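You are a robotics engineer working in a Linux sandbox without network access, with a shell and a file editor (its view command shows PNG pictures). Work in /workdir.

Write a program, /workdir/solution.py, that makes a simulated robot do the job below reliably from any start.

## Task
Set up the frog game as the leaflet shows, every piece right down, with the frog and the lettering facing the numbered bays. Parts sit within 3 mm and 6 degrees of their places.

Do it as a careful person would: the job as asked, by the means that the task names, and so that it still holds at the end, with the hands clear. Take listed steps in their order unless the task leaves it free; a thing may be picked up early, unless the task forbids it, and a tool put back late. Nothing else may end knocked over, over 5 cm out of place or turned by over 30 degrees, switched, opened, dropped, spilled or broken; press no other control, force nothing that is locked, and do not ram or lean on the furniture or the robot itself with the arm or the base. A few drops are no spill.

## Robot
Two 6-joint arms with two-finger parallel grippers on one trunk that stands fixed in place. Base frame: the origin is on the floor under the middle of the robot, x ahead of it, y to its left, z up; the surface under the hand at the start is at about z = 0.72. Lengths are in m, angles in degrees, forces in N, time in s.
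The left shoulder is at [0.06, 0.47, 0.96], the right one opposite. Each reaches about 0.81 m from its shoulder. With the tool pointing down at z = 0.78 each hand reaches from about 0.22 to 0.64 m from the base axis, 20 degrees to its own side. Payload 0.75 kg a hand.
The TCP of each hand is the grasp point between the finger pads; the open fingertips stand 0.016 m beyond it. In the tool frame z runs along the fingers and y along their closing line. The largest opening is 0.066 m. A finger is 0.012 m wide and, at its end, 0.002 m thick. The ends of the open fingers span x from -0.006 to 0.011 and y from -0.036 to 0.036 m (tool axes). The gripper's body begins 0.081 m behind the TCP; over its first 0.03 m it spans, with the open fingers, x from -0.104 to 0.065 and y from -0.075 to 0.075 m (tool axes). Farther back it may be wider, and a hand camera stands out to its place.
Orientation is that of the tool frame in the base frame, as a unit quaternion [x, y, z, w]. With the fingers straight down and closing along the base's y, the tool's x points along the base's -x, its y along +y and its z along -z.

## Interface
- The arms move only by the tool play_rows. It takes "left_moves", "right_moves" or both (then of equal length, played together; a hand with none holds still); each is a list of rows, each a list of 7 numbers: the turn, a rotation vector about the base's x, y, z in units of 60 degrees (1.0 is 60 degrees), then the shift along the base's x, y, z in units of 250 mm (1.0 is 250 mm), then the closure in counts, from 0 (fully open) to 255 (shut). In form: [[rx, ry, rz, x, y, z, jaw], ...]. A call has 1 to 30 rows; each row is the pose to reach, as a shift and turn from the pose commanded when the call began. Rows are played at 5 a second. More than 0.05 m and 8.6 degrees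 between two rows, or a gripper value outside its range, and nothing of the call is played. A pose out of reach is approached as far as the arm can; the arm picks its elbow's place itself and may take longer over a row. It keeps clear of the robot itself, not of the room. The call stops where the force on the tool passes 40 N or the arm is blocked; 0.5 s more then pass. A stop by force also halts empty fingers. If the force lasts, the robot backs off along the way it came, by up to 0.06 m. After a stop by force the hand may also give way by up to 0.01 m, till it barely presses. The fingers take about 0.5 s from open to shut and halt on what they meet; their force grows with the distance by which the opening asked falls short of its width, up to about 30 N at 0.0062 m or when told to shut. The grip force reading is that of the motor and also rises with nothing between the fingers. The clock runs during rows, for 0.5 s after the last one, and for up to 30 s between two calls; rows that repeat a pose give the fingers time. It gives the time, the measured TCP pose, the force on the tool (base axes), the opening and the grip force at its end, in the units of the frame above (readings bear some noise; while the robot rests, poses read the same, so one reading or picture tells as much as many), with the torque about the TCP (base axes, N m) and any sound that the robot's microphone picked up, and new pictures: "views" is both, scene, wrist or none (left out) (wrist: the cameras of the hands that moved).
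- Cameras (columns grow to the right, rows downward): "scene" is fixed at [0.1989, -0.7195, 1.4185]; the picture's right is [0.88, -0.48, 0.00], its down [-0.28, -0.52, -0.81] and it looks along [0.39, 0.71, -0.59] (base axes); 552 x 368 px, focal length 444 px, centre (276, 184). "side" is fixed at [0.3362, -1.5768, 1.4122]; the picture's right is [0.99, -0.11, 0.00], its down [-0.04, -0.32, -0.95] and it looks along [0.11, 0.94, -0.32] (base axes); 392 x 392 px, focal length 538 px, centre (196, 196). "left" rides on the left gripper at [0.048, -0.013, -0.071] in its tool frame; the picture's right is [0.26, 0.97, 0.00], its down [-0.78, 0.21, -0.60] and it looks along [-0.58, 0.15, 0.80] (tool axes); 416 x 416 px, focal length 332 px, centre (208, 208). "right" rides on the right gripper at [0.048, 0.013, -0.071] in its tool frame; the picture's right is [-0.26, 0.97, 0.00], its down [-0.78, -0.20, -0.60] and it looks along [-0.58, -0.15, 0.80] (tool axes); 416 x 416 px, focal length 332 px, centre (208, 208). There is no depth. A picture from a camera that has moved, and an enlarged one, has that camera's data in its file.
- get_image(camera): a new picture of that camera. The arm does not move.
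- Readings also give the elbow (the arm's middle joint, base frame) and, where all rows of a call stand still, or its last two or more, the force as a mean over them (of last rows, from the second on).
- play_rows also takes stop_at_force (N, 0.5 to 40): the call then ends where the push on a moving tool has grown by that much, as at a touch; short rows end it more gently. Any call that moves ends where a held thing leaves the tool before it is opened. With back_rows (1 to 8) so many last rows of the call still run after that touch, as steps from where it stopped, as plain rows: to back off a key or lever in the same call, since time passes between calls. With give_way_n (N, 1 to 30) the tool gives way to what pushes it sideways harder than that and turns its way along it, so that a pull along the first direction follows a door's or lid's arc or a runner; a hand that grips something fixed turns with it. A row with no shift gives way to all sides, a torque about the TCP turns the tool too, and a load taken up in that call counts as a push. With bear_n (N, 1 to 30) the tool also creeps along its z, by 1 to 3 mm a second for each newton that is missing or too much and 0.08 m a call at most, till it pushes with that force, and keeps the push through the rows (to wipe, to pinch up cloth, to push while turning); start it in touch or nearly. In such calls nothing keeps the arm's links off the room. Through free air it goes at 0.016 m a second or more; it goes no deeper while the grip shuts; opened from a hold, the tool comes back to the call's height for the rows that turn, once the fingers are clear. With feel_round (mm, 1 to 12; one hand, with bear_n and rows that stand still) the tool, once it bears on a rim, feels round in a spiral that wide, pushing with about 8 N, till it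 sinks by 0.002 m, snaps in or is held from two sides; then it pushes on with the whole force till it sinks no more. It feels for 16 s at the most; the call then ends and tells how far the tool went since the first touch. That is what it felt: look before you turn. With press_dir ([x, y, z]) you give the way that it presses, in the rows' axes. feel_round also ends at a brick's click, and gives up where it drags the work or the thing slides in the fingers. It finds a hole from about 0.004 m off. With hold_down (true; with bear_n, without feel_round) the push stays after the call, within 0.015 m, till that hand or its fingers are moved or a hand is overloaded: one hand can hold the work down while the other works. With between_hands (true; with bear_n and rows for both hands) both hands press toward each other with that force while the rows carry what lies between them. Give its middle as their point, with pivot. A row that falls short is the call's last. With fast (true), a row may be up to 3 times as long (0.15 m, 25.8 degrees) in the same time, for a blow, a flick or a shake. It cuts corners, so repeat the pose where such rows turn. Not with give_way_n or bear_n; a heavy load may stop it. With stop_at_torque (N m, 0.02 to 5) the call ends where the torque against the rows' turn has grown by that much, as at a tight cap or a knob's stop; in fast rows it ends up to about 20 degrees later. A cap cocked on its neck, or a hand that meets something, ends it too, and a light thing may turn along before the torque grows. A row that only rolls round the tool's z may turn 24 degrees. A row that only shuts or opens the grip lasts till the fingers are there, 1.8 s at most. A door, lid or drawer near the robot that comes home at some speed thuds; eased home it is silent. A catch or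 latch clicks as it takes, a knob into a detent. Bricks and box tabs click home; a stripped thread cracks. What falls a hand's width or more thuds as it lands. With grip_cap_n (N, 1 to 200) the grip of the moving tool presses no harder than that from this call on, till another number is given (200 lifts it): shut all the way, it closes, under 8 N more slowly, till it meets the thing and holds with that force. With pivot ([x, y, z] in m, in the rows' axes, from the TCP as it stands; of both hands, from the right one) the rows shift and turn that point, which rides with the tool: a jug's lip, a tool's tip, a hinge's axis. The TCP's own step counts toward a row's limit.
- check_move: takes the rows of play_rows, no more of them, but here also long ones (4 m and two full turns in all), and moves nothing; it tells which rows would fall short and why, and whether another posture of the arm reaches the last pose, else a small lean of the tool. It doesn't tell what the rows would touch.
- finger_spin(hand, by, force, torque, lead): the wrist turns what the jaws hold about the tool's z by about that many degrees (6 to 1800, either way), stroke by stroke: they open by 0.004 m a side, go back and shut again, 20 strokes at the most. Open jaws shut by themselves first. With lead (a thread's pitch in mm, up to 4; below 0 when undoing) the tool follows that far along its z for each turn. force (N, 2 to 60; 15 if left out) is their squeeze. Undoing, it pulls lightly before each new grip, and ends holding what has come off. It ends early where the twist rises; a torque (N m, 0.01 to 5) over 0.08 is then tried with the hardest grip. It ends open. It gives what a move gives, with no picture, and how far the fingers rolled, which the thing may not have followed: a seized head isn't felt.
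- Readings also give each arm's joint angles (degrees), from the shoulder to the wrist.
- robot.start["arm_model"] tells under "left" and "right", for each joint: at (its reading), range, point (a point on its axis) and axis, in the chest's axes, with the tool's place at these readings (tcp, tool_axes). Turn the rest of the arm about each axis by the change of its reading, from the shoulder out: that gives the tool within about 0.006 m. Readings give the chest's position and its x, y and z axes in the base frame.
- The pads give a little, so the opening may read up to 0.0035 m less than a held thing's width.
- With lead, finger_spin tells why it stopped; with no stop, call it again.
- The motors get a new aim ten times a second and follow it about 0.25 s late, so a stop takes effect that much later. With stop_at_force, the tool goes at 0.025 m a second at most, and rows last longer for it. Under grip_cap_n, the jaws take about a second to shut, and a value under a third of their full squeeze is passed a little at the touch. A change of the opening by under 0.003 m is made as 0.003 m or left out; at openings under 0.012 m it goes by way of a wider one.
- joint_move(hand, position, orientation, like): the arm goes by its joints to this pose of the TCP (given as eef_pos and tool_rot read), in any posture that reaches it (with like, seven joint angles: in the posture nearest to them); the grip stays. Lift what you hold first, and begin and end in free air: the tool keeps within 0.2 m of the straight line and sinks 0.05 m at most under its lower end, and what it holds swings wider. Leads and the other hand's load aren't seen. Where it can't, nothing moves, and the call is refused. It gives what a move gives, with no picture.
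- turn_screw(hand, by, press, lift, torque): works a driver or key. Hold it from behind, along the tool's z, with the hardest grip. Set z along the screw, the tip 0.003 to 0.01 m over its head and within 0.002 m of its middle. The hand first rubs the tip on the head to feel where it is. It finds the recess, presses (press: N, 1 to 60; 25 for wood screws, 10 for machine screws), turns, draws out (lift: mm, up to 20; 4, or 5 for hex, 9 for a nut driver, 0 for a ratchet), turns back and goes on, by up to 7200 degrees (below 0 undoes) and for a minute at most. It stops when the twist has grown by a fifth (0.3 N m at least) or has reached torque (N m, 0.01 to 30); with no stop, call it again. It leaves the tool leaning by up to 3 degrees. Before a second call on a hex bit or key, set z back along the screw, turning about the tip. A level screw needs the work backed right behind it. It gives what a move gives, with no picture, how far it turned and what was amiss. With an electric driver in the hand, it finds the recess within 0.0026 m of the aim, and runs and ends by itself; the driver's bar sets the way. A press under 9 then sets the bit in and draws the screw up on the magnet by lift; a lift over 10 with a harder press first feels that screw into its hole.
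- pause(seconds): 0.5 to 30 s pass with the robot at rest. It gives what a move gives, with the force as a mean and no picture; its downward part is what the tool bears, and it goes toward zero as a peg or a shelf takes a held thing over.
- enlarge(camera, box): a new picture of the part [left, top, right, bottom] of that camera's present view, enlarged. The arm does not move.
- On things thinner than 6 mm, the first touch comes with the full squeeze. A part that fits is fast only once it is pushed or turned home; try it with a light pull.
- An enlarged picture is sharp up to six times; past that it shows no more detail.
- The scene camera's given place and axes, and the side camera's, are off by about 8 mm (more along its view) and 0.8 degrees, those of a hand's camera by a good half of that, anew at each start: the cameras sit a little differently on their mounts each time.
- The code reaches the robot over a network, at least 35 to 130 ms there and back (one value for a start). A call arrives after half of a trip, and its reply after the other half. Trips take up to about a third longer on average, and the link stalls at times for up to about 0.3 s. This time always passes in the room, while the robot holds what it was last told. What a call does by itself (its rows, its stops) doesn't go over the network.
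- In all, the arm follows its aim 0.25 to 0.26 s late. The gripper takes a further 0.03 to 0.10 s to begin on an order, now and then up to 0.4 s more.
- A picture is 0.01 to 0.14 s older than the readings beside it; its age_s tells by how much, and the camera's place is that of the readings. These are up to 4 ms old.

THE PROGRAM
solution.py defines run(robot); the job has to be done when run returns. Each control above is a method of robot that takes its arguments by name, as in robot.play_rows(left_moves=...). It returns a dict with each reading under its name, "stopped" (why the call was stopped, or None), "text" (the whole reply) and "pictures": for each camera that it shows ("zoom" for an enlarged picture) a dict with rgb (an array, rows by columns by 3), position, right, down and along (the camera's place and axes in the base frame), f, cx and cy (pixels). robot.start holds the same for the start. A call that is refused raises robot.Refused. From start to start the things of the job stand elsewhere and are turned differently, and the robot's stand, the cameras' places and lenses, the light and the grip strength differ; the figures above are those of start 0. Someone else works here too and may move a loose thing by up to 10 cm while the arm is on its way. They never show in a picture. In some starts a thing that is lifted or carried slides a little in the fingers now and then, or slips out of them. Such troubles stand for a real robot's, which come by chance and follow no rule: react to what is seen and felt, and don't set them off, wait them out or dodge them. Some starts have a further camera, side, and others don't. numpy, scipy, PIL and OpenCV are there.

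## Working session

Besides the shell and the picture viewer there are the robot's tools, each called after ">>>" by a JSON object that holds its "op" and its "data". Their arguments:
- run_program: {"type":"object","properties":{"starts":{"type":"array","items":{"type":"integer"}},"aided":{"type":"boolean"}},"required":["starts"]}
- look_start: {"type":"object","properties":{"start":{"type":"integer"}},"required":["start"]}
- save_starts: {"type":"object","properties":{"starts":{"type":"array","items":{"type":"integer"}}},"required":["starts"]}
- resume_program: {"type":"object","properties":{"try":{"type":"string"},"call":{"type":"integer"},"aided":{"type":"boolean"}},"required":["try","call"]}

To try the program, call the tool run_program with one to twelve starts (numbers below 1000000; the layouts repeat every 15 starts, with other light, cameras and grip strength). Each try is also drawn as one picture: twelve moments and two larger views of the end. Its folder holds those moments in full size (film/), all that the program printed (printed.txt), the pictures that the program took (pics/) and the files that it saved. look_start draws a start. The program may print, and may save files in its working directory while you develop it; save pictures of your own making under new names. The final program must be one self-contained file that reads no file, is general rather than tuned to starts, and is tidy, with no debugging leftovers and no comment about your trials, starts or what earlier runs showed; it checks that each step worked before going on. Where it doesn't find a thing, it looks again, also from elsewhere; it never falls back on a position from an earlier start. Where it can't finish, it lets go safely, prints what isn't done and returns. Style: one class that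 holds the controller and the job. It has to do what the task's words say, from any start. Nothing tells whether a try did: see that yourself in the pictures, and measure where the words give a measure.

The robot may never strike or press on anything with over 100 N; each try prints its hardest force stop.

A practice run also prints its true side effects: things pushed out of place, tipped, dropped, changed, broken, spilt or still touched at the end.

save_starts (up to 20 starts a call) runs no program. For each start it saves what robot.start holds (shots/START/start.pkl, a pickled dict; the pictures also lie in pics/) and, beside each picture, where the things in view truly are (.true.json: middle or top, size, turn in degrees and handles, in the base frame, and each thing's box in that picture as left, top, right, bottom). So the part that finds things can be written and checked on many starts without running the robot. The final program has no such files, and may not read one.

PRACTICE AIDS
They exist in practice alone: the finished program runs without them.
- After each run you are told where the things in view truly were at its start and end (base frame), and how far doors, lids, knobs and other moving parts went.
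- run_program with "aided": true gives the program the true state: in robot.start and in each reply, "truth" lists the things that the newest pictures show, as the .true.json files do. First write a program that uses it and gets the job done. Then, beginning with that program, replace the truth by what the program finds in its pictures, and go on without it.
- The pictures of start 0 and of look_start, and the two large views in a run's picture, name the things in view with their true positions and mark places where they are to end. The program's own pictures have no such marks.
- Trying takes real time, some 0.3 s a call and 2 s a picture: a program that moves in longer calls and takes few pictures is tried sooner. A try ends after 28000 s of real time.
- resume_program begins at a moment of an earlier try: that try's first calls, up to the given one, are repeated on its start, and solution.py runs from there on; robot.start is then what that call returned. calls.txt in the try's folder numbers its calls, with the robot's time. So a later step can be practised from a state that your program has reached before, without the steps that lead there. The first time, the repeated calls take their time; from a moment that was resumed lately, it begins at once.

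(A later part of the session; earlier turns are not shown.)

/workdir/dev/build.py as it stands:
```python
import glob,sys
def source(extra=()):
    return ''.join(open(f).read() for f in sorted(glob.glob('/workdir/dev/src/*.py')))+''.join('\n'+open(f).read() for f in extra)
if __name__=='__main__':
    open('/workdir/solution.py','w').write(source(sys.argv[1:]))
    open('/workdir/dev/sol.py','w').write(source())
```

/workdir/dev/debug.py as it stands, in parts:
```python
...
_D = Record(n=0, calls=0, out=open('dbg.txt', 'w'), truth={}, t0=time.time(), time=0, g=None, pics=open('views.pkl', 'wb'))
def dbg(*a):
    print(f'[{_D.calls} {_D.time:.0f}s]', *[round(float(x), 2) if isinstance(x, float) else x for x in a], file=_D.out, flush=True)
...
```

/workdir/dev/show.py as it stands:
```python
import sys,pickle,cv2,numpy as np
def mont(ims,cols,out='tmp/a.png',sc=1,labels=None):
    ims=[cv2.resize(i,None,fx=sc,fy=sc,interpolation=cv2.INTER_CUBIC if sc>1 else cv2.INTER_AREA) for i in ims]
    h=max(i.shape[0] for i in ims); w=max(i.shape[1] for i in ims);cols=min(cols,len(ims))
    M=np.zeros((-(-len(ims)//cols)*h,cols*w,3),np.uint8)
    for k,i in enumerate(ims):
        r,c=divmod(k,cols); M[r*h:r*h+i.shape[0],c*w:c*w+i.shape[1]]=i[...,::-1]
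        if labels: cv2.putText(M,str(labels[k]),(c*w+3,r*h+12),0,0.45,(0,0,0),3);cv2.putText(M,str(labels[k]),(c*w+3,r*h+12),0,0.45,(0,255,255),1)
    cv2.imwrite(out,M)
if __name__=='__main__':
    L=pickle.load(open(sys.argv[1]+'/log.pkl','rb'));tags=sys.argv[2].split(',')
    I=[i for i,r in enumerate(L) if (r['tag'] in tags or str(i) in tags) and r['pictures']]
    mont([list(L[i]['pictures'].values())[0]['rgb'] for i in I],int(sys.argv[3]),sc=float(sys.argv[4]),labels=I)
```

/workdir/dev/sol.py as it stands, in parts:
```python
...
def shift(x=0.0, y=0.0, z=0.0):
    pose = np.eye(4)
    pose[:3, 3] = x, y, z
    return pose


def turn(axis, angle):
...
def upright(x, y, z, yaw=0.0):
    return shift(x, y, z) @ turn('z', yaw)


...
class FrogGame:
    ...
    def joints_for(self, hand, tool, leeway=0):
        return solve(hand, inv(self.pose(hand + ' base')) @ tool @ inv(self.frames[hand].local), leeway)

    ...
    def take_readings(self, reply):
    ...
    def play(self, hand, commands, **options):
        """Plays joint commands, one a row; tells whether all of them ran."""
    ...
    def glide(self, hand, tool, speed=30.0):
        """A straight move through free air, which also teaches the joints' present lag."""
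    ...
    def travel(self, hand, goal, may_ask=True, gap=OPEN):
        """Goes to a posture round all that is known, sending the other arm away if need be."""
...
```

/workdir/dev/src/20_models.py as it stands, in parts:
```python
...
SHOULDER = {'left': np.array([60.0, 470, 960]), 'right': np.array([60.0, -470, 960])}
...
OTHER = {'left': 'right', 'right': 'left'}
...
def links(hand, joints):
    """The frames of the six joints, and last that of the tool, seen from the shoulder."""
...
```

```bash
cd /workdir; sed -n '/ADVANCE frog/,/Traceback/p' runs/013_start20/dbg.txt | grep -v "^.* glide" | cut -c1-170
```

```text
[36 100s] ADVANCE frog
[38 105s] obs #15 right frog True 0.93/107 [-0.3  0.1  0.2 -1.2 -2.4  1.8] err [-9.4 -9.8  1. ] yaw -1.5 tilt 0 0.0s
[38 105s] TAKE right frog w 41 cost 0.16 z [ 0.16  0.07 -0.98] (645.9,-406.3,735.8 y-65.5)
[39 107s] gap right 57.0 57.0
[41 112s] obs #16 right frog True 0.88/93 [0.  0.1 0.1 0.4 0.7 0.1] err [-8.8 -9.9  0.9] yaw -1.4 tilt 0 0.0s
[47 124s] settle right [-0.83 -0.11  1.05] [-0.02  0.23  0.27] [  6.  54.  58.   4.  58. -21.]
[48 126s] gap right 0 40.0
[50 133s] ADVANCE frog
[50 133s] SEAT right frog case (360.9,22.2,782.1 y13.0)
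[53 143s] obs #17 left case True 0.87/260 [-0.  -0.1  0.1 -0.6  0.4  0.2] err [-3.3 -5.9  0.1] yaw -1.0 tilt 0 0.0s
[53 143s] obs #17 left frog True 0.79/78 0.80/78 [ 0.1  0.4  1.8 -0.1  2.1  0.5] err [-3.3 -6.4  0.3] yaw -0.2 tilt 0 0.1s
[57 156s] obs #18 left case True 0.84/196 0.85/196 [ 0.   0.1 -0.   0.  -0.5  0.1] err [-3.4 -5.9  0.1] yaw -1.0 tilt 0 0.1s
[57 156s] obs #18 left frog True 0.91/77 [-0.2  0.   0.6 -0.4  0.2 -0.5] err [-3.6 -5.8  1. ] yaw 0.3 tilt 0 0.0s
[59 158s] obs #19 right case True 0.98/37 [-0.  -0.1 -0.  -0.4 -0.2 -0.6] err [-3.4 -6.   0.1] yaw -1.0 tilt 0 0.0s
[60 158s] obs #20 left case True 0.87/192 [-0.  -0.   0.1  0.1 -0.1  0.4] err [-3.5 -6.   0.1] yaw -1.0 tilt 0 0.0s
[60 158s] obs #20 left frog True 0.89/79 [0.1 0.1 0.1 0.3 0.5 0.9] err [-3.6 -5.7  0.1] yaw 0.2 tilt 0 0.0s
[63 164s] settle right [-0.36  0.14  1.  ] [ 0.24 -0.01 -0.07] [ 56.  48.  57.   7.  67. -47.]
[66 178s] WORKED frog 0.35 [ 0.02 -0.03  0.13 -0.64 -0.23  0.35] [-1.7 -3.3  4.2]
[68 181s] gap right 57.0 57.0
[71 188s] obs #21 left case True 0.90/115 [-0.   0.  -0.1  0.1  0.3 -0.3] err [-3.5 -5.8  0.1] yaw -1.1 tilt 0 0.0s
[71 188s] obs #21 left frog True 0.89/89 [-0.2  0.3 -0.9  1.3 -0.1 -0.7] err [-2.5 -4.5 -0.2] yaw -0.9 tilt 0 0.0s
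[71 188s] ADVANCE post 1
[73 195s] gap right 66.0 65.9
[74 195s] obs #22 right block True 0.85/260 [ 0.1 -0.3 -0.  -0.8 -0.2 -0.4] err [-8.1 -6.6  0.5] yaw -1.0 tilt 0 0.1s
[74 195s] TAKE right post 1 w 8 cost 0.0 z [ 0. -0. -1.] (502.6,-332.0,743.0 y-38.0)
[75 197s] gap right 24.0 24.6
[77 203s] obs #23 right block True 0.76/223 0.77/223 [ 0.3 -0.2 -0.1 -0.6  0.4  0.2] err [-7.8 -6.5  0.5] yaw -1.1 tilt 0 0.2s
[77 203s] obs #23 right post 1 True 0.84/120 0.83/120 [-0.1 -0.1 -0.2  0.2  0.2 -0.2] err [-7.  -6.9 -0.1] yaw -1.3 tilt 0 0.1s
[83 215s] settle right [1.32 1.17 2.29] [0.44 0.02 0.08] [18. 37. 91. -1. 52. 57.]
[84 217s] gap right 0 7.0
[86 224s] ADVANCE post 1
[86 224s] SEAT right post 1 case (354.9,-91.8,782.1 y102.9)
[89 233s] obs #24 left case True 0.89/207 [ 0.2 -0.   0.2  0.8 -0.2 -0.8] err [-3.4 -5.7  0.1] yaw -1.0 tilt 0 0.0s
[89 233s] obs #24 left post 1 True 0.95/74 [-2.2  0.4 -1.5 -2.7 -5.3 -2.4] err [-2.8 -5.3 -0.7] yaw -2.5 tilt 1 0.0s
[93 249s] obs #25 left case True 0.87/129 [ 0.3 -0.1 -0.1  0.1  0.1  1.2] err [-3.8 -5.8  0.1] yaw -1.0 tilt 0 0.0s
[93 249s] obs #25 left post 1 True 0.86/65 [ 2.5  0.4  0.2 -0.8  2.7  0.8] err [-4.4 -6.4  0.5] yaw -2.3 tilt 2 0.0s
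[95 251s] obs #26 right case True 0.89/92 [ 0.1  0.   0.  -0.5 -0.5 -0.1] err [-3.6 -5.8  0.1] yaw -1.0 tilt 0 0.0s
[96 251s] obs #27 left case True 0.89/115 [ 0.3 -0.  -0.   0.2  0.5 -0.4] err [-3.4 -5.9  0.1] yaw -1.0 tilt 0 0.0s
[96 251s] obs #27 left post 1 True 0.79/64 0.83/63 [ 0.5  1.6  0.2 -1.4  0.2 -1.2] err [-4.4 -6.1 -0.5] yaw -2.1 tilt 0 0.1s
[101 260s] settle right [ 0.45 -0.95  1.05] [-0.15 -0.21  0.6 ] [ 52.  34.  84.   0.  61. -52.]
[105 280s] WORKED post 1 0.27 [ 0.33 -0.39 -1.26 -0.14 -0.67  0.27] [-0.8 -0.7  7.9]
[107 283s] gap right 24.0 24.0
[110 290s] obs #28 left case True 0.90/109 [ 0.  -0.2  0.1  0.3 -0.4  0.5] err [-3.6 -5.9  0.1] yaw -0.9 tilt 0 0.0s
[110 290s] obs #28 left post 1 True 0.90/83 [-0.2  0.7  1.9  0.3  0.1 -2.3] err [-4.1 -5.9 -2.4] yaw 0.9 tilt 0 0.0s
[110 290s] ADVANCE post 2
[112 295s] gap right 66.0 65.9
[113 295s] obs #29 right block True 0.84/260 0.84/260 [ 0.1 -0.2  0.  -0.1 -0.5 -0.6] err [-7.8 -6.2  0.5] yaw -1.1 tilt 0 0.2s
[113 295s] TAKE right post 2 w 8 cost 0.0 z [ 0. -0. -1.] (472.0,-371.1,743.0 y-38.1)
[114 297s] gap right 24.0 24.3
[116 302s] obs #30 right block True 0.85/132 0.85/132 [-0.3  0.  -0.1  0.4  0.6 -0.2] err [-7.8 -6.6  0.5] yaw -1.2 tilt 0 0.1s
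[116 302s] obs #30 right post 2 True 0.83/118 0.83/118 [-0.1  0.  -0.2  0.1 -0.1  0.3] err [-7.8 -6.6  0. ] yaw -1.4 tilt 0 0.1s
[121 313s] settle right [-0.21  0.08  0.95] [-0.05  0.23  0.1 ] [ 14.  31. 102.  -0.  46.  52.]
[122 315s] gap right 0 7.0
[124 322s] ADVANCE post 2
[124 322s] SEAT right post 2 case (415.3,-78.2,782.1 y103.1)
[127 331s] obs #31 left case True 0.92/91 [ 0.2  0.  -0.1  0.8  0.   0.3] err [-3.5 -6.1  0.1] yaw -1.0 tilt 0 0.0s
[127 331s] obs #31 left post 2 True 0.88/77 [-0.7  3.1  0.9 -2.5 -0.2 -0.3] err [-3.9 -7.1  0.2] yaw -0.0 tilt 1 0.0s
[131 344s] obs #32 left case True 0.87/133 [ 0.2  0.1 -0.  -0.1 -0.1 -0.2] err [-3.4 -6.1  0.1] yaw -1.0 tilt 0 0.0s
[131 344s] obs #32 left post 2 True 0.89/73 [-0.4 -2.5 -1.5  0.8 -2.6 -1.1] err [-3.4 -6.1  0.3] yaw -0.0 tilt 3 0.0s
[133 347s] obs #33 right case True 0.85/87 0.86/87 [-0.  -0.  -0.2  1.   0.5  0.4] err [-3.3 -5.9  0.1] yaw -1.0 tilt 0 0.1s
[134 347s] obs #34 left case True 0.88/128 [ 0.2  0.   0.  -0.2  0.4 -0.3] err [-3.4 -5.9  0.1] yaw -1.0 tilt 0 0.0s
[134 347s] obs #34 left post 2 True 0.78/73 0.79/74 [-2.9 -0.1 -1.7  0.2 -2.4 -2.2] err [-3.6 -6.4  0.5] yaw -0.4 tilt 1 0.1s
[138 354s] settle right [-0.4  -0.06 -0.74] [0.03 0.39 0.04] [ 48.  43.  66.   0.  70. -55.]
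[141 368s] WORKED post 2 -0.39 [-0.51  0.5  -0.6  -0.01 -1.09 -0.39] [3.1 4.5 9.7]
[143 371s] gap right 24.0 24.0
[146 377s] obs #35 left case True 0.90/125 [ 0.1 -0.   0.1 -0.2 -0.   0.1] err [-3.5 -6.   0.1] yaw -0.9 tilt 0 0.0s
[146 377s] obs #35 left post 2 True 0.90/102 [-0.3  0.2 -2.3 -0.1 -1.8 -1.1] err [-4.  -5.9 -0.2] yaw -2.1 tilt 0 0.0s
[146 377s] ADVANCE wheel
[148 384s] gap right 66.0 65.6
[149 384s] obs #36 right wheel True 0.98/94 [-0.2  0.1  0.4  0.7  0.  -0.5] err [ -5.2 -10.   -0. ] yaw -0.7 tilt 0 0.0s
[149 384s] TAKE right wheel w 30 cost 1.44 z [ 0.47  0.18 -0.87] (671.8,-206.0,735.0 y21.3)
[150 386s] gap right 46.0 45.4
[152 391s] obs #37 right wheel True 0.92/113 [-0.1 -0.   0.1 -0.1  0.7 -0.6] err [-5.3 -9.7 -0.1] yaw -0.6 tilt 0 0.0s
[159 406s] settle right [ 0.07 -1.73  1.04] [-0.24 -0.04 -0.43] [24. 62. 52. -2. 36.  4.]
[160 407s] gap right 0 27.5
[162 414s] ADVANCE wheel
[162 414s] SEAT right wheel case (385.5,-85.1,815.6 y13.1)
[167 435s] obs #38 left case True 0.89/97 [ 0.1 -0.1 -0.2 -0.1  1.2  1.2] err [-3.3 -5.6  0.2] yaw -1.0 tilt 0 0.0s
[167 435s] obs #38 left wheel True 0.95/65 [ 0.1 -0.2 -0.2 -0.2 -3.5 -0.5] err [-4.4 -6.5 -0.5] yaw -1.5 tilt 0 0.0s
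[171 450s] obs #39 left case True 0.83/132 0.83/132 [-0.1 -0.1 -0.   0.  -0.7  0.2] err [-3.4 -5.4  0.2] yaw -1.0 tilt 0 0.1s
[171 450s] obs #39 left wheel True 0.91/41 [-0.4  0.6 -0.2  0.   1.2 -0. ] err [-3.6 -5.8  0.1] yaw -1.4 tilt 0 0.0s
[173 453s] obs #40 right case True 0.86/49 [ 0.1  0.1 -0.  -0.2  0.2 -0.4] err [-3.4 -5.5  0.1] yaw -1.0 tilt 0 0.0s
[174 453s] obs #41 left case True 0.83/118 0.82/118 [ 0.1 -0.   0.   0.1  0.  -0.3] err [-3.4 -5.6  0.1] yaw -1.0 tilt 0 0.1s
[174 453s] obs #41 left wheel True 0.89/36 [-0.1 -0.   0.2  0.4  0.3  0.2] err [-4.  -5.2  0.4] yaw -1.3 tilt 1 0.0s
[179 462s] settle right [-0.12 -0.45  1.6 ] [-0.46 -0.17  0.47] [ 59.  27. 100. -38.  36.  74.]
[182 476s] WORKED wheel 0.73 [ 0.82 -0.3  -0.23  1.63  1.15  0.73] [0.1 1.2 5.8]
[184 479s] gap right 46.0 46.4
[188 490s] obs #42 left case True 0.79/81 0.80/81 [ 0.2  0.2 -0.1  0.2  1.1  0.2] err [-3.2 -5.3  0.1] yaw -1.1 tilt 0 0.1s
[188 490s] obs #42 left wheel True 0.93/86 [16.6 -0.5  0.4  0.4 -0.1 -0.3] err [-4.2 -5.6 -0.7] yaw -1.0 tilt 15 0.0s
[188 490s] ADVANCE hoop 1
[190 495s] gap right 66.0 65.9
[191 495s] obs #43 right block True 0.88/260 [ 0.2 -0.2  0.1  0.3  0.1 -0.3] err [-7.6 -7.1  0.5] yaw -1.1 tilt 0 0.1s
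[191 495s] TAKE right hoop 1 w 6 cost 0.0 z [ 0. -0. -1.] (424.8,-302.9,743.0 y-128.1)
[192 497s] gap right 22.0 22.4
[194 500s] obs #44 right block True 0.79/147 0.81/147 [-0.1  0.4  0.  -1.3 -0.2 -1.5] err [-7.3 -6.6  0.5] yaw -1.1 tilt 0 0.2s
[194 500s] obs #44 right hoop 1 True 0.77/125 0.81/113 [ 0.2  0.5  0.1 -1.2  0.3 -1.7] err [-5.8 -6.3  0.3] yaw -1.1 tilt 0 0.1s
[196 506s] settle right [-0.34 -0.07  0.54] [ 0.15 -0.08  0.04] [ 25.  25. 107.  -0.  47. -26.]
[197 508s] gap right 0 5.1
[199 515s] ADVANCE hoop 1
[199 515s] SEAT right hoop 1 case (305.7,-94.7,782.1 y13.0)
[203 529s] obs #45 left case True 0.91/100 [-0.2 -0.   0.  -1.2 -0.7 -0.1] err [-3.6 -5.4  0.2] yaw -1.0 tilt 0 0.0s
[203 529s] obs #45 left hoop 1 True 0.81/183 0.81/185 [-2.1  0.9 -2.  -1.3 -2.8 -0.6] err [-4.5 -6.5 -1.4] yaw -2.8 tilt 1 0.1s
[207 540s] obs #46 left case True 0.79/119 0.80/119 [ 0.2 -0.1  0.2 -0.2  0.1  0.6] err [-3.6 -5.4  0.2] yaw -0.9 tilt 0 0.1s
[207 540s] obs #46 left hoop 1 True 0.76/150 0.80/150 [ 1.9 -2.3  2.3  3.6  1.3 -1.2] err [-3.4 -4.9 -0.2] yaw -0.4 tilt 3 0.1s
[209 543s] obs #47 right case True 0.96/71 [-0.1 -0.2 -0.1  0.3 -0.3  0.2] err [-3.6 -5.4  0.2] yaw -1.0 tilt 0 0.0s
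[210 543s] obs #48 left case True 0.77/117 0.77/117 [ 0.1  0.   0.1 -0.6 -0.4  0.3] err [-3.7 -5.4  0.2] yaw -0.9 tilt 0 0.1s
[210 543s] obs #48 left hoop 1 True 0.78/142 0.80/142 [ 0.1  0.1  0.6  1.5 -0.6 -1. ] err [-2.3 -4.7 -1.4] yaw -0.4 tilt 1 0.1s
[215 552s] settle right [ 1.5  -0.74  3.97] [-0.31 -0.24 -0.01] [  57.   27.   92.    0.   61. -136.]
[222 589s] WORKED hoop 1 4.07 [ 1.85 -1.04  0.1   2.64  9.7   4.07] [-0.1  1.2 14.8]
[224 592s] gap right 22.0 21.8
[227 597s] obs #49 left case True 0.84/98 0.83/98 [ 0.2 -0.1  0.  -0.5 -0.4  0.6] err [-3.9 -5.7  0.2] yaw -0.9 tilt 0 0.1s
[227 597s] obs #49 left hoop 1 False 0.06/154 0.14/118 [ -4.    0.5  -4.1  -3.9  -2.2 -18.3] err [-13.8  30.8  15.6] yaw -0.9 tilt 95 0.1s
[227 597s] ADVANCE hoop 2
[229 602s] gap right 66.0 65.9
[230 602s] obs #50 right block True 0.87/229 [ 0.3 -0.4  0.2  0.8 -0.7 -1. ] err [-8.2 -6.5  0.4] yaw -1.0 tilt 0 0.1s
[230 602s] TAKE right hoop 2 w 6 cost 0.16 z [-0.11 -0.14 -0.98] (368.6,-373.2,742.9 y-128.0)
[231 604s] gap right 22.0 22.1
[233 610s] obs #51 right block True 0.83/127 0.83/127 [-0.2  0.1 -0.2 -0.5  0.2  0. ] err [-7.9 -6.4  0.4] yaw -1.1 tilt 0 0.2s
[233 610s] obs #51 right hoop 2 True 0.83/113 0.82/113 [-0.3  0.1 -0.1 -0.2 -0.1  0.1] err [-8.  -5.   0.4] yaw -1.1 tilt 0 0.1s
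[239 622s] settle right [ 0.97 -0.49  2.51] [-0.39  0.04 -0.15] [ 22.  20. 118.  -6.  50. -26.]
[240 624s] gap right 0 4.5
[242 631s] ADVANCE hoop 2
[242 631s] SEAT right hoop 2 case (461.1,-58.9,782.3 y13.1)
[244 643s] ADVANCE hoop 2
[244 643s] SEAT right hoop 2 case (461.1,-58.9,782.3 y13.1)
[245 648s] ADVANCE hoop 2
[245 648s] SEAT right hoop 2 case (461.1,-58.9,782.3 y13.1)
[246 654s] Traceback (most recent call last):
```

```bash
cd /workdir && for s in 20 16; do sed -n '/ADVANCE frog/,/Traceback/p' runs/013_start$s/dbg.txt | grep -E "glide|settle|TAKE|SEAT|SLID" | sed -E 's/^\[[0-9]+ [0-9]+s\] //; s/glide right//; s/\] \[.*/]/; s/ +/ /g' | cut -c1-130 | tr '\n' ' ' | sed -E 's/(TAKE|SEAT|SLID)/\n\1/g'; echo; done; python3 - <<'EOF'
import pickle
s=pickle.load(open('/workdir/shots/3/start.pkl','rb'))
print({k:v for k,v in s.items() if k.startswith('left')})
print({k:v for k,v in s['pictures']['left'].items() if k!='rgb'})
EOF
```

```text
TAKE right frog w 41 cost 0.16 z [ 0.16 0.07 -0.98] (645.9,-406.3,735.8 y-65.5)  [-0.21 0.06 -1.48]  [-1.16 -0. -0.85] settle right [-0.83 -0.11 1.05]  [ -5.09 -0.86 -13.52]  [ -2.89 -0.27 -10.99] 
SEAT right frog case (360.9,22.2,782.1 y13.0)  [ 0.53 -0.32 -6.8 ]  [ 0.3 -0.13 3.23]  [-0.69 0.12 -4.83]  [-0.14 0.51 -0.9 ] settle right [-0.36 0.14 1. ]  [0.85 2.01 4.49] 
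TAKE right post 1 w 8 cost 0.0 z [ 0. -0. -1.] (502.6,-332.0,743.0 y-38.0)  [0.57 0.16 2.32]  [-0.33 -0.29 0.55] settle right [1.32 1.17 2.29]  [2.15 0.86 1.97]  [ 0.1 -0.17 0.38] 
SEAT right post 1 case (354.9,-91.8,782.1 y102.9)  [ 0.2 -0.46 -0.25]  [-1.47 -1.1 -2.36]  [-0.66 0.01 0.32] settle right [ 0.45 -0.95 1.05]  [-0.18 0.77 1.85] 
TAKE right post 2 w 8 cost 0.0 z [ 0. -0. -1.] (472.0,-371.1,743.0 y-38.1)  [1.58 0.79 1.09]  [-0.31 0.34 0.91] settle right [-0.21 0.08 0.95]  [ 0.14 -0.08 -0.15]  [-0.07 0.12 0.04] 
SEAT right post 2 case (415.3,-78.2,782.1 y103.1)  [-1.62 0.37 -1.29]  [-0. -1.51 -2.27]  [-0.31 -0.18 -2.44]  [-0.36 0.16 -1.49] settle right [-0.4 -0.06 -0.74]  [-0.72 0.36 2.27] 
TAKE right wheel w 30 cost 1.44 z [ 0.47 0.18 -0.87] (671.8,-206.0,735.0 y21.3)  [ 0.1 0.03 -1.12]  [0.94 0.96 1.95]  [ 0.3 -0.16 -0.58] settle right [ 0.07 -1.73 1.04]  [-0.4 -0.76 -3.2 ]  [-2.33 1.37 -3.03] 
SEAT right wheel case (385.5,-85.1,815.6 y13.1)  [0.58 0.86 2.63]  [-1.5 -0.62 -0.54]  [-0.24 -0.33 -0.81] settle right [-0.12 -0.45 1.6 ]  [0.65 2.71 4.42] 
TAKE right hoop 1 w 6 cost 0.0 z [ 0. -0. -1.] (424.8,-302.9,743.0 y-128.1)  [0.9 0.16 0.98]  [ 0.34 0.06 -0.54] settle right [-0.34 -0.07 0.54]  [-0.16 0.17 1.1 ]  [-0.66 0.4 -1.47] 
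SEAT right hoop 1 case (305.7,-94.7,782.1 y13.0)  [ 0.19 -0.87 -0.39]  [ 0.16 -0.78 -0.54]  [-0.53 -0.37 -1.32] settle right [ 1.5 -0.74 3.97]  [1.28 0.69 1.61] 
TAKE right hoop 2 w 6 cost 0.16 z [-0.11 -0.14 -0.98] (368.6,-373.2,742.9 y-128.0)  [1.3 0.25 1.01]  [-0.61 -0.39 -0.4 ] settle right [ 0.97 -0.49 2.51]  [ 1. -0.17 1.37]  [-0.48 0.17 0.01] 
SEAT right hoop 2 case (461.1,-58.9,782.3 y13.1) 
SEAT right hoop 2 case (461.1,-58.9,782.3 y13.1) 
SEAT right hoop 2 case (461.1,-58.9,782.3 y13.1) 

TAKE right frog w 41 cost 0.16 z [-0.04 -0.17 -0.98] (409.6,-271.7,737.0 y-13.8)  [1.16 0.64 0.24]  [-0.26 0.15 0.09] settle right [0.1 0.7 1.51]  [-1.5 -0.07 -4.93]  [-1.52 -0.63 -3.15] 
SEAT right frog case (431.2,-29.8,782.1 y80.6)  [-2.07 -2.51 -6.4 ]  [-1.21 -1.1 -4.22]  [ 1.47 -0.9 -0.85]  [-1.01 -0.11 -4.11]  [-0.59 -0.41 0.38] settle right [ 0.28 2.14 -2.38]  [1.35 0.76 3.57] 
TAKE right post 1 w 8 cost 0.64 z [ 0.34 -0.06 -0.94] (601.3,-267.8,743.0 y-9.7)  [ 2.3 -0.47 2.66]  [ 0.74 -0.64 1.13] settle right [-1.09 -0.03 -0.9 ]  [2.07 0.84 1.55]  [-0.78 -0.89 -0.32] 
SEAT right post 1 case (535.1,-79.3,782.1 y-9.5)  [-0.22 0.95 0.82]  [ 0.32 -1.53 -1.43]  [ 1.02 -1.16 0.81] settle right [-0.67 0.1 1.9 ]  [1.56 0.65 1.25] 
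TAKE right post 2 w 22 cost 4.06 z [ 0.11 0.63 -0.77] (592.2,-317.8,742.9 y-9.7)  [-1.24 -0.39 0.91]  [-1.89 -1.47 -1.24]  [2.22 1.77 0.46]  [0.98 0.5 0.97] settle right [-0.38 -0.71 -3.16]  [-0.94 -2.78 -1.83]  [-1.74 -0.06 -0.34] 
SEAT right post 2 case (546.0,-17.9,782.1 y-9.5)  [-1.63 0.7 -2.29]  [ 0.1 -1.78 -1.41]  [-0.9 0.78 0.85] settle right [-0.26 0.22 0.63]  [ 1.38 -1.13 0.56] 
TAKE right wheel w 30 cost 1.44 z [ 0.48 0.15 -0.87] (706.5,-277.2,735.0 y16.9)  [-0.04 -0.75 -1.11]  [-1.52 -0.18 -0.18] settle right [-0.17 0.32 -0.26]  [-1.37 0.12 -3.52]  [0.92 0.28 1.74] 
SEAT right wheel case (541.1,-48.2,815.6 y80.5)  [-1.48 -0.09 -1.4 ]  [-0.24 -0.69 -3.86]  [-0.29 -0.63 -0.1 ] settle right [-0.61 1.61 3.92]  [1.5 1.3 4.19] 
TAKE right hoop 1 w 6 cost 0.16 z [ 0.03 0.17 -0.98] (518.1,-279.9,742.9 y-99.7)  [ 1.88 -0.62 2.9 ]  [0.36 1.25 0.83] settle right [ 0.67 -0.79 2.04]  [1.11 0.23 0.91]  [-1.05 -0.66 -0.61] 
SEAT right hoop 1 case (520.1,-125.8,782.1 y-99.5)  [-1.08 0.29 -1.07]  [-0.25 -0.2 -1.07]  [-0.66 0.14 -0.38] settle right [0.43 0.31 4.49]  [0.37 0.55 2.04] 
SLIDE left case case w 54 at [113. 45. 3.] (472.0,-37.2,782.1 y80.8) -> (358.4,-104.5,782.1 y113.3) glide left [-1.03 0.42 -1.63] glide left [ 0.28 -0.55 0.48] settle left [-0.42 0.65 3.83] glide left [-0.49 1.03 -3.56] 
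SLID (370.0,-99.0,782.0 y115.3) 
TAKE right hoop 2 w 6 cost 0.16 z [ 0.03 0.17 -0.98] (503.4,-369.0,742.9 y-99.8)  [-0.19 -0.29 -0.97]  [0.22 0.6 0.65] settle right [0.04 0.14 1.92]  [0.87 1.21 1.48]  [-0.29 -1.13 0.02] 
SEAT right hoop 2 case (391.8,-0.2,782.0 y-64.7) 
SEAT right hoop 2 case (391.8,-0.2,782.0 y-64.7) 
SEAT right hoop 2 case (391.8,-0.2,782.0 y-64.7) 
{'left_eef_pos': [0.3854, 0.159, 0.9812], 'left_tool_rot': [0.002, 1.0, 0.006, -0.006], 'left_ft_force': [-0.2, 0.1, -0.1], 'left_moment': [0.02, 0.01, -0.01], 'left_finger_gap': 0.0661, 'left_finger_force': 0.1, 'left_joint angles': [43.7, 19.5, 0.0, 78.5, 0.0, 83.0, 43.5], 'left_elbow': [0.1729, 0.362, 1.223]}
{'position': array([0.337 , 0.145 , 1.0521]), 'right': array([-0.2518,  0.9676,  0.0159]), 'down': array([0.784 , 0.1943, 0.5896]), 'along': array([ 0.5675,  0.1609, -0.8075]), 'f': 331.9, 'cx': 208.0, 'cy': 208.0, 'age_s': 0.044}
```

```bash
cd /workdir && cat > dev/x2.py <<'EOF'
RESUME=('013_start20',36)
def experiment(g):
    h='right';a=g.arms[h];last={}
    old=g.take_readings
    def tr(r): last.update(r); return old(r)
    g.take_readings=tr
    def show(tag): print(tag,round(_D.time,1),(np.array(last[h+'_eef_pos'])*1000).round(1),a.read,(a.command-a.read).round(2))
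    T=upright(450,-150,900,30)@turn('y',180)
    g.travel(h,g.joints_for(h,T));show('arrived')
    for i in range(3): g.play(h,[a.command]*5);show('hold')
    g.glide(h,shift(z=-25)@T);show('down')
    for i in range(4): g.play(h,[a.command]*5);show('hold')
    for i in range(2): g.play(h,[a.command]*30);show('hold')
    tr(g.robot.pause(seconds=10));show('pause')
    g.glide(h,T);show('up')
    for i in range(3): tr(g.robot.pause(seconds=2));show('pause')
    for i in range(3): g.play(h,[a.command]*5);show('hold')
    g.glide(h,shift(z=-25)@T);show('down')
    for i in range(3): tr(g.robot.pause(seconds=2));show('pause')
    for i in range(6): g.play(h,[a.command+[0,0,0,.3*(-1)**i,.3*(-1)**i,0]]*5);show('wrist')
EOF
python3 dev/build.py dev/debug.py dev/x2.py
```

```text
(no output)
```

>>> {"op": "resume_program", "data": {"try": "013_start20", "call": 36}}

```text
start 20: the program ran to its end; ended at 176 s after 29 calls; force stops 0; side effects: none; picture: runs/014_start20/film.png
truly, at the start (base frame, m): frog game case middle [0.373, -0.011, 0.751], turned 14.0 degrees; back board middle [0.678, 0.289, 0.795], turned -73.0 degrees; side board middle [0.625, 0.273, 0.778], turned -73.0 degrees; side board middle [0.572, 0.258, 0.778], turned -73.0 degrees; brass hoop middle [0.432, -0.296, 0.763], turned -127.0 degrees; mill post middle [0.51, -0.325, 0.758], turned -127.0 degrees; brass hoop middle [0.377, -0.367, 0.763], turned -127.0 degrees; mill post middle [0.48, -0.364, 0.758], turned -127.0 degrees; mill wheel middle [0.677, -0.196, 0.735], turned -158.0 degrees; iron frog middle [0.65, -0.399, 0.765], turned -64.0 degrees; fittings block middle [0.44, -0.359, 0.731], turned -127.0 degrees
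truly, at the end (base frame, m): frog game case middle [0.373, -0.011, 0.751], turned 14.0 degrees; back board middle [0.678, 0.289, 0.795], turned -73.0 degrees; side board middle [0.625, 0.273, 0.778], turned -73.0 degrees; side board middle [0.572, 0.258, 0.778], turned -73.0 degrees; brass hoop middle [0.432, -0.296, 0.763], turned -127.0 degrees; mill post middle [0.51, -0.325, 0.758], turned -127.0 degrees; brass hoop middle [0.377, -0.367, 0.763], turned -127.0 degrees; mill post middle [0.48, -0.364, 0.758], turned -127.0 degrees; mill wheel middle [0.677, -0.196, 0.735], turned -158.0 degrees; iron frog middle [0.65, -0.399, 0.765], turned -64.0 degrees; fittings block middle [0.44, -0.359, 0.731], turned -127.0 degrees
4.4] [40.9 35.6 73.  -1.7 68.9 11.3] [ 0.09 -0.5   0.08  0.16 -0.34 -0.  ]
hold 114.3 [ 453.4 -136.3  873.9] [40.9 35.6 73.  -1.7 68.9 11.3] [ 0.09 -0.5   0.08  0.16 -0.34 -0.  ]
hold 116.0 [ 453.2 -136.3  873.5] [40.9 35.6 73.1 -1.7 68.9 11.3] [ 0.09 -0.5  -0.02  0.16 -0.34 -0.  ]
hold 117.5 [ 453.2 -136.8  873.2] [40.9 35.6 73.1 -1.7 68.9 11.3] [ 0.09 -0.5  -0.02  0.16 -0.34 -0.  ]
hold 124.1 [ 452.7 -136.7  872. ] [40.9 35.7 73.2 -1.7 68.8 11.3] [ 0.09 -0.6  -0.12  0.16 -0.24 -0.  ]
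hold 130.8 [ 452.4 -136.7  871.1] [41.  35.8 73.3 -1.7 68.8 11.3] [-0.01 -0.7  -0.22  0.16 -0.24 -0.  ]
pause 141.4 [ 452.  -136.9  870.1] [41.  35.9 73.3 -1.7 68.8 11.3] [-0.01 -0.8  -0.22  0.16 -0.24 -0.  ]
up 144.3 [ 454.2 -136.7  895.5] [40.8 34.7 70.3 -1.5 73.2 10.9] [-0.04 -2.5  -0.16 -0.   -0.58  0.16]
pause 146.8 [ 454.6 -136.5  896.8] [40.8 34.6 70.2 -1.5 73.2 10.9] [-0.04 -2.4  -0.06 -0.   -0.58  0.16]
pause 149.4 [ 454.8 -136.4  898. ] [40.8 34.5 70.1 -1.5 73.2 10.9] [-0.04 -2.3   0.04 -0.   -0.58  0.16]
pause 151.9 [ 455.4 -136.3  898.6] [40.7 34.4 70.1 -1.5 73.1 10.9] [ 0.06 -2.2   0.04 -0.   -0.48  0.16]
hold 153.5 [ 455.4 -136.3  899. ] [40.7 34.4 70.2 -1.5 73.1 10.9] [ 0.06 -2.2  -0.06 -0.   -0.48  0.16]
hold 155.1 [ 455.4 -136.3  899.6] [40.7 34.3 70.2 -1.5 73.1 10.9] [ 0.06 -2.1  -0.06 -0.   -0.48  0.16]
hold 156.6 [ 455.4 -136.4  899.9] [40.7 34.3 70.2 -1.5 73.1 10.9] [ 0.06 -2.1  -0.06 -0.   -0.48  0.16]
down 159.4 [ 454.7 -136.4  875.3] [40.8 35.6 72.8 -1.7 69.1 11.2] [ 0.19 -0.64  0.5  -0.08 -0.76  0.11]
pause 162.0 [ 454.3 -136.6  874.8] [40.9 35.6 72.8 -1.8 69.1 11.2] [ 0.09 -0.64  0.5   0.02 -0.76  0.11]
pause 164.5 [ 454.1 -136.5  874.2] [40.9 35.7 72.9 -1.8 69.  11.2] [ 0.09 -0.74  0.4   0.02 -0.66  0.11]
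pause 167.1 [ 454.  -136.8  873.5] [40.9 35.7 72.9 -1.8 69.  11.2] [ 0.09 -0.74  0.4   0.02 -0.66  0.11]
wrist 168.6 [ 452.1 -136.7  870.9] [40.9 35.7 73.4 -1.5 68.7 11.3] [ 0.09 -0.74 -0.1   0.02 -0.06  0.01]
wrist 170.2 [ 452.1 -136.7  870.8] [40.9 35.7 73.4 -1.5 68.7 11.3] [ 0.09 -0.74 -0.1  -0.28 -0.36  0.01]
wrist 171.8 [ 452.2 -136.6  870.6] [40.9 35.7 73.4 -1.5 68.7 11.3] [ 0.09 -0.74 -0.1   0.02 -0.06  0.01]
wrist 173.3 [ 452.1 -136.7  870.4] [40.9 35.8 73.5 -1.5 68.6 11.3] [ 0.09 -0.84 -0.2  -0.28 -0.26  0.01]
wrist 174.9 [ 451.8 -136.7  870.1] [40.9 35.8 73.5 -1.5 68.6 11.3] [ 0.09 -0.84 -0.2   0.02  0.04  0.01]
wrist 176.4 [ 451.7 -136.8  869.9] [40.9 35.8 73.5 -1.5 68.6 11.3] [ 0.09 -0.84 -0.2  -0.28 -0.26  0.01]
calls 65 pics 0 cpu 1
```

```bash
cd /workdir && cat > dev/x2.py <<'EOF'
RESUME=('013_start20',36)
def experiment(g):
    h='right';a=g.arms[h];last={}
    T=upright(450,-150,900,30)@turn('y',180)
    g.travel(h,g.joints_for(h,T))
    for j,step,n in ((0,.06,22),(5,.15,18),(4,.12,18),(2,.08,20)):
        out=[]
        for i in range(n):
            g.play(h,[a.command+np.eye(6)[j]*step]*3);out.append(a.read[j])
        dbg('rows',j,step,np.array(out)-out[0],a.command-a.read)
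    def jm(c):
        tool = shift(*SHOULDER[h]) @ links(h, c)[-1]
        g.take_readings(g.robot.joint_move(hand=h, position=(tool[:3, 3] / 1000).tolist(),orientation=Rotation.from_matrix(tool[:3, :3]).as_quat().tolist(),like=np.insert(c, 2, 0).tolist()));a.command=c
    for j,step,n in ((0,.06,16),(4,.12,16)):
        out=[]
        for i in range(n):
            jm(a.command+np.eye(6)[j]*step);out.append(a.read[j])
        dbg('jm',j,step,np.array(out)-out[0],a.command-a.read)
EOF
python3 dev/build.py dev/debug.py dev/x2.py
```

```text
(no output)
```

>>> {"op": "resume_program", "data": {"try": "013_start20", "call": 36}}

```text
start 20: the program ran to its end; ended at 219 s after 111 calls; force stops 0; side effects: none; picture: runs/015_start20/film.png
truly, at the start (base frame, m): frog game case middle [0.373, -0.011, 0.751], turned 14.0 degrees; back board middle [0.678, 0.289, 0.795], turned -73.0 degrees; side board middle [0.625, 0.273, 0.778], turned -73.0 degrees; side board middle [0.572, 0.258, 0.778], turned -73.0 degrees; brass hoop middle [0.432, -0.296, 0.763], turned -127.0 degrees; mill post middle [0.51, -0.325, 0.758], turned -127.0 degrees; brass hoop middle [0.377, -0.367, 0.763], turned -127.0 degrees; mill post middle [0.48, -0.364, 0.758], turned -127.0 degrees; mill wheel middle [0.677, -0.196, 0.735], turned -158.0 degrees; iron frog middle [0.65, -0.399, 0.765], turned -64.0 degrees; fittings block middle [0.44, -0.359, 0.731], turned -127.0 degrees
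truly, at the end (base frame, m): frog game case middle [0.373, -0.011, 0.751], turned 14.0 degrees; back board middle [0.678, 0.289, 0.795], turned -73.0 degrees; side board middle [0.625, 0.273, 0.778], turned -73.0 degrees; side board middle [0.572, 0.258, 0.778], turned -73.0 degrees; brass hoop middle [0.432, -0.296, 0.763], turned -127.0 degrees; mill post middle [0.51, -0.325, 0.758], turned -127.0 degrees; brass hoop middle [0.377, -0.367, 0.763], turned -127.0 degrees; mill post middle [0.48, -0.364, 0.758], turned -127.0 degrees; mill wheel middle [0.677, -0.196, 0.735], turned -158.0 degrees; iron frog middle [0.65, -0.399, 0.765], turned -64.0 degrees; fittings block middle [0.44, -0.359, 0.731], turned -127.0 degrees
calls 147 pics 0 cpu 1
```

```bash
cd /workdir && head -8 runs/015_start20/dbg.txt | sed -E 's/ +/ /g'
```

```text
[59 130s] rows 0 0.06 [0. 0.1 0.1 0.2 0.4 0.4 0.4 0.5 0.5 0.5 0.5 0.6 0.6 0.8 0.8 0.9 1. 1. 1.1 1.2 1.2 1.2] [ 0.22 -0.72 -0.55 -0.14 0.11 0.1 ]
[77 151s] rows 5 0.15 [0. 0. 0.1 0.7 0.7 0.7 1.2 1.2 1.2 1.2 1.7 1.7 1.7 2.1 2.1 2.5 2.5 2.5] [ 0.02 -0.72 -0.55 0.06 -0.19 0.3 ]
[95 172s] rows 4 0.12 [ 0. 0. 0. -0.1 -0.1 -0.1 0. 0. 0.9 0.8 0.8 0.8 0.8 0.8 0.8 0.8 1.6 1.6] [-0.08 -0.72 -0.95 -0.04 0.37 0.3 ]
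[115 195s] rows 2 0.08 [0. 0. 0. 0. 0. 0.3 0.3 0.6 0.6 0.6 0.6 1. 1. 1. 1. 1.2 1.2 1.4 1.5 1.4] [ 0.02 -0.62 -0.75 -0.04 0.37 0.3 ]
[131 207s] jm 0 0.06 [0. 0. 0.1 0.1 0.2 0.2 0.2 0.4 0.4 0.5 0.5 0.6 0.7 0.8 0.8 0.8] [ 0.18 -0.72 -0.55 0.06 0.27 0. ]
[147 219s] jm 4 0.12 [0. 0.1 0.7 0.8 0.8 0.8 0.8 0.8 1.5 1.5 1.5 1.5 1.5 2. 2. 2. ] [ 0.08 -0.82 -0.45 0.16 0.19 -0.1 ]
[147 219s] left offsets [-1.06 -0.4 -0.02 5.54 -0.29 4.12] [0.48 0.3 0.23 0.09 0.12 0.43] cam sd [0.08 0.24 0.32 0.6 0.74 0.89] learnt [0. 0. 0. 0. 0. 0. 0. 0. 0. 0. 0. 0.]
[147 219s] right offsets [-0.98 -0.42 -0.08 1.33 2.83 -1.34] [0.49 0.22 0.17 0.06 0.1 0.41] cam sd [0.09 0.25 0.32 0.58 0.51 0.73] learnt [0. 0. 0. 0. 0. 0. 0. 0. 0. 0. 0. 0.]
```

```bash
cd /workdir && cat > dev/x2.py <<'EOF'
RESUME=('013_start20',36)
def experiment(g):
    h='right';a=g.arms[h];last={};E=np.eye(6)
    T=upright(450,-150,900,30)@turn('y',180)
    g.travel(h,g.joints_for(h,T))
    for j,step,n,w in ((4,.12,16,0),(4,.12,16,1.3),(4,-.12,16,.7),(2,.08,14,1.3),(0,.06,12,1.3),(3,.12,14,1.3)):
        out=[];r0=a.read
        for i in range(n):
            c=a.command+E[j]*step
            g.play(h,[c+E[5]*w,c,c,c]);out.append(a.read-r0)
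        dbg('rows',j,step,w,a.command-a.read)
        for k in sorted({1,2,4,j}): dbg('   ',k,np.array(out)[:,k])
EOF
python3 dev/build.py dev/debug.py dev/x2.py
```

```text
(no output)
```

>>> {"op": "resume_program", "data": {"try": "013_start20", "call": 36}}

```text
start 20: the program ran to its end; ended at 224 s after 89 calls; force stops 0; side effects: none; picture: runs/016_start20/film.png
truly, at the start (base frame, m): frog game case middle [0.373, -0.011, 0.751], turned 14.0 degrees; back board middle [0.678, 0.289, 0.795], turned -73.0 degrees; side board middle [0.625, 0.273, 0.778], turned -73.0 degrees; side board middle [0.572, 0.258, 0.778], turned -73.0 degrees; brass hoop middle [0.432, -0.296, 0.763], turned -127.0 degrees; mill post middle [0.51, -0.325, 0.758], turned -127.0 degrees; brass hoop middle [0.377, -0.367, 0.763], turned -127.0 degrees; mill post middle [0.48, -0.364, 0.758], turned -127.0 degrees; mill wheel middle [0.677, -0.196, 0.735], turned -158.0 degrees; iron frog middle [0.65, -0.399, 0.765], turned -64.0 degrees; fittings block middle [0.44, -0.359, 0.731], turned -127.0 degrees
truly, at the end (base frame, m): frog game case middle [0.373, -0.011, 0.751], turned 14.0 degrees; back board middle [0.678, 0.289, 0.795], turned -73.0 degrees; side board middle [0.625, 0.273, 0.778], turned -73.0 degrees; side board middle [0.572, 0.258, 0.778], turned -73.0 degrees; brass hoop middle [0.432, -0.296, 0.763], turned -127.0 degrees; mill post middle [0.51, -0.325, 0.758], turned -127.0 degrees; brass hoop middle [0.377, -0.367, 0.763], turned -127.0 degrees; mill post middle [0.48, -0.364, 0.758], turned -127.0 degrees; mill wheel middle [0.677, -0.196, 0.735], turned -158.0 degrees; iron frog middle [0.65, -0.399, 0.765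], turned -64.0 degrees; fittings block middle [0.44, -0.359, 0.731], turned -127.0 degrees
calls 125 pics 0 cpu 1
```

```bash
cd /workdir && head -26 runs/016_start20/dbg.txt | sed -E 's/ +/ /g'
```

```text
[53 126s] rows 4 0.12 0 [ 0.1 -0.82 -0.45 0.06 0.23 0. ]
[53 126s] 1 [0. 0.3 0.3 0.3 0.4 0.4 0.4 0.4 0.4 0.4 0.4 0.4 0.4 0.4 0.4 0.4]
[53 126s] 2 [-0.1 -0.5 -0.5 -0.5 -0.5 -0.4 -0.3 -0.3 -0.3 -0.3 -0.3 -0.4 -0.4 -0.4 -0.4 -0.3]
[53 126s] 4 [0. 0.7 0.7 0.7 0.7 0.7 0.7 0.7 0.9 0.9 1. 1.8 1.8 1.8 1.8 1.8]
[69 148s] rows 4 0.12 1.3 [ 0. -0.82 -0.55 0.06 0.15 -0.1 ]
[69 148s] 1 [0. 0. 0. 0. 0. 0.1 0.1 0.1 0.1 0.1 0.1 0.1 0.1 0.1 0.1 0. ]
[69 148s] 2 [ 0. 0. 0. -0.1 -0.1 -0.1 -0.1 -0.1 -0.1 -0.1 -0.1 -0.1 -0.1 0. 0. 0.1]
[69 148s] 4 [0. 0.6 0.6 0.9 0.9 0.9 0.9 0.9 1.6 1.4 1.5 1.6 1.6 1.7 1.9 2. ]
[85 169s] rows 4 -0.12 0.7 [ 0.1 -0.92 -0.35 0.06 -0.27 -0.2 ]
[85 169s] 1 [0. 0.1 0. 0. 0. 0. 0.1 0.1 0.1 0.1 0.1 0.1 0.1 0.1 0.1 0.1]
[85 169s] 2 [ 0. -0.1 0. 0. -0.1 -0.2 -0.2 -0.3 -0.4 -0.4 -0.4 -0.4 -0.4 -0.2 -0.2 -0.2]
[85 169s] 4 [ 0.1 -0.1 -0.1 -0.2 -0.2 -0.2 -0.2 -0.2 -0.2 -0.2 -0.8 -0.9 -0.9 -1.4 -1.4 -1.5]
[99 188s] rows 2 0.08 1.3 [ 0. -0.92 -0.23 0.06 0.03 -0.4 ]
[99 188s] 1 [0. 0. 0. 0. 0. 0. 0. 0. 0. 0. 0. 0. 0. 0.]
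[99 188s] 2 [0. 0. 0. 0. 0.1 0.2 0.2 0.5 0.5 0.6 0.6 1. 1. 1. ]
[99 188s] 4 [-0.1 -0.1 -0.1 -0.1 -0.1 -0.2 -0.2 -0.2 -0.2 -0.2 -0.2 -0.3 -0.3 -0.3]
[111 205s] rows 0 0.06 1.3 [ 0.22 -0.92 -0.53 0.06 0.03 -0.3 ]
[111 205s] 0 [0. 0. 0. 0.1 0.2 0.2 0.2 0.3 0.3 0.3 0.5 0.5]
[111 205s] 1 [0. 0. 0. 0. 0. 0. 0. 0. 0. 0. 0. 0.]
[111 205s] 2 [0.1 0.1 0.1 0.1 0.1 0.1 0.2 0.2 0.2 0.3 0.3 0.3]
[111 205s] 4 [0. 0. 0. 0. 0.1 0.1 0.1 0.1 0. 0. 0. 0. ]
[125 224s] rows 3 0.12 1.3 [ 0.12 -0.92 -0.53 0.14 0.03 -0.3 ]
[125 224s] 1 [0. 0. 0. 0. 0. 0. 0. 0. 0. 0. 0. 0. 0. 0.]
[125 224s] 2 [ 0. 0. 0. 0. -0.1 -0.1 0. 0. 0. 0. 0. 0. 0. 0. ]
[125 224s] 3 [0. 0.4 0.4 0.4 0.4 0.8 0.8 0.8 1.2 1.2 1.2 1.6 1.6 1.6]
[125 224s] 4 [ 0. -0.1 0.1 0.1 0.1 0.1 0.1 0.1 0.1 0.1 0.1 0.1 0. 0. ]
```

```bash
cd /workdir
cat > tmp/t.py <<'EOF'
import sys;sys.path.insert(0,'dev')
from tools import *
import re
for l in open('runs/014_start20/printed.txt'):
    m=re.findall(r'\[([^\]]*)\]',l)
    if len(m)==3:
        p,q=[np.array(x.split(),float) for x in m[:2]];print((p-SHOULDER['right']-links('right',q)[-1][:3,3]).round(1),end=' ')
R=[]
for s in range(20):
    st=pickle.load(open(f'shots/{s}/start.pkl','rb'))
    for h in OTHER: R.append(np.array(st[h+'_eef_pos'])*1000-SHOULDER[h]-links(h,np.delete(st[h+'_joint angles'],2))[-1][:3,3])
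print(np.mean(R,0),np.std(R,0))
EOF
python3 tmp/t.py
```

```text
[0.1 0.3 0.2] [-0.2  0.2 -0.2] [-0.3  0.2  0.3] [-0.3  0.3  0.3] [-0.  -0.2  0.6] [-0.2 -0.2  0.6] [-0.4 -0.1  0.1] [-0.2  0.2  0.2] [-0.2 -0.3 -0.1] [-0.5  0.   0.1] [ 0.3 -0.2  0.6] [ 0.  -0.3  0.5] [ 0.4 -0.   0.3] [ 0.3 -0.2  0.1] [ 0.1 -0.5 -0.1] [-0.2  0.  -0.4] [0.1 0.3 0.5] [0.1 0.3 0.2] [0.1 0.2 0.5] [0.1 0.3 0.5] [ 0.  -0.4 -0. ] [ 0.1 -0.1  0.8] [-0.  -0.4  0.1] [-0.1  0.   0. ] [-0.1  0.  -0.1] [-0.   0.1 -0.3] [0.1 0.2 0.9] [-0.2  0.2  0.6] [-0.3  0.1  0.4] [0.02 0.   0.2 ] [0.2  0.25 0.25]
```

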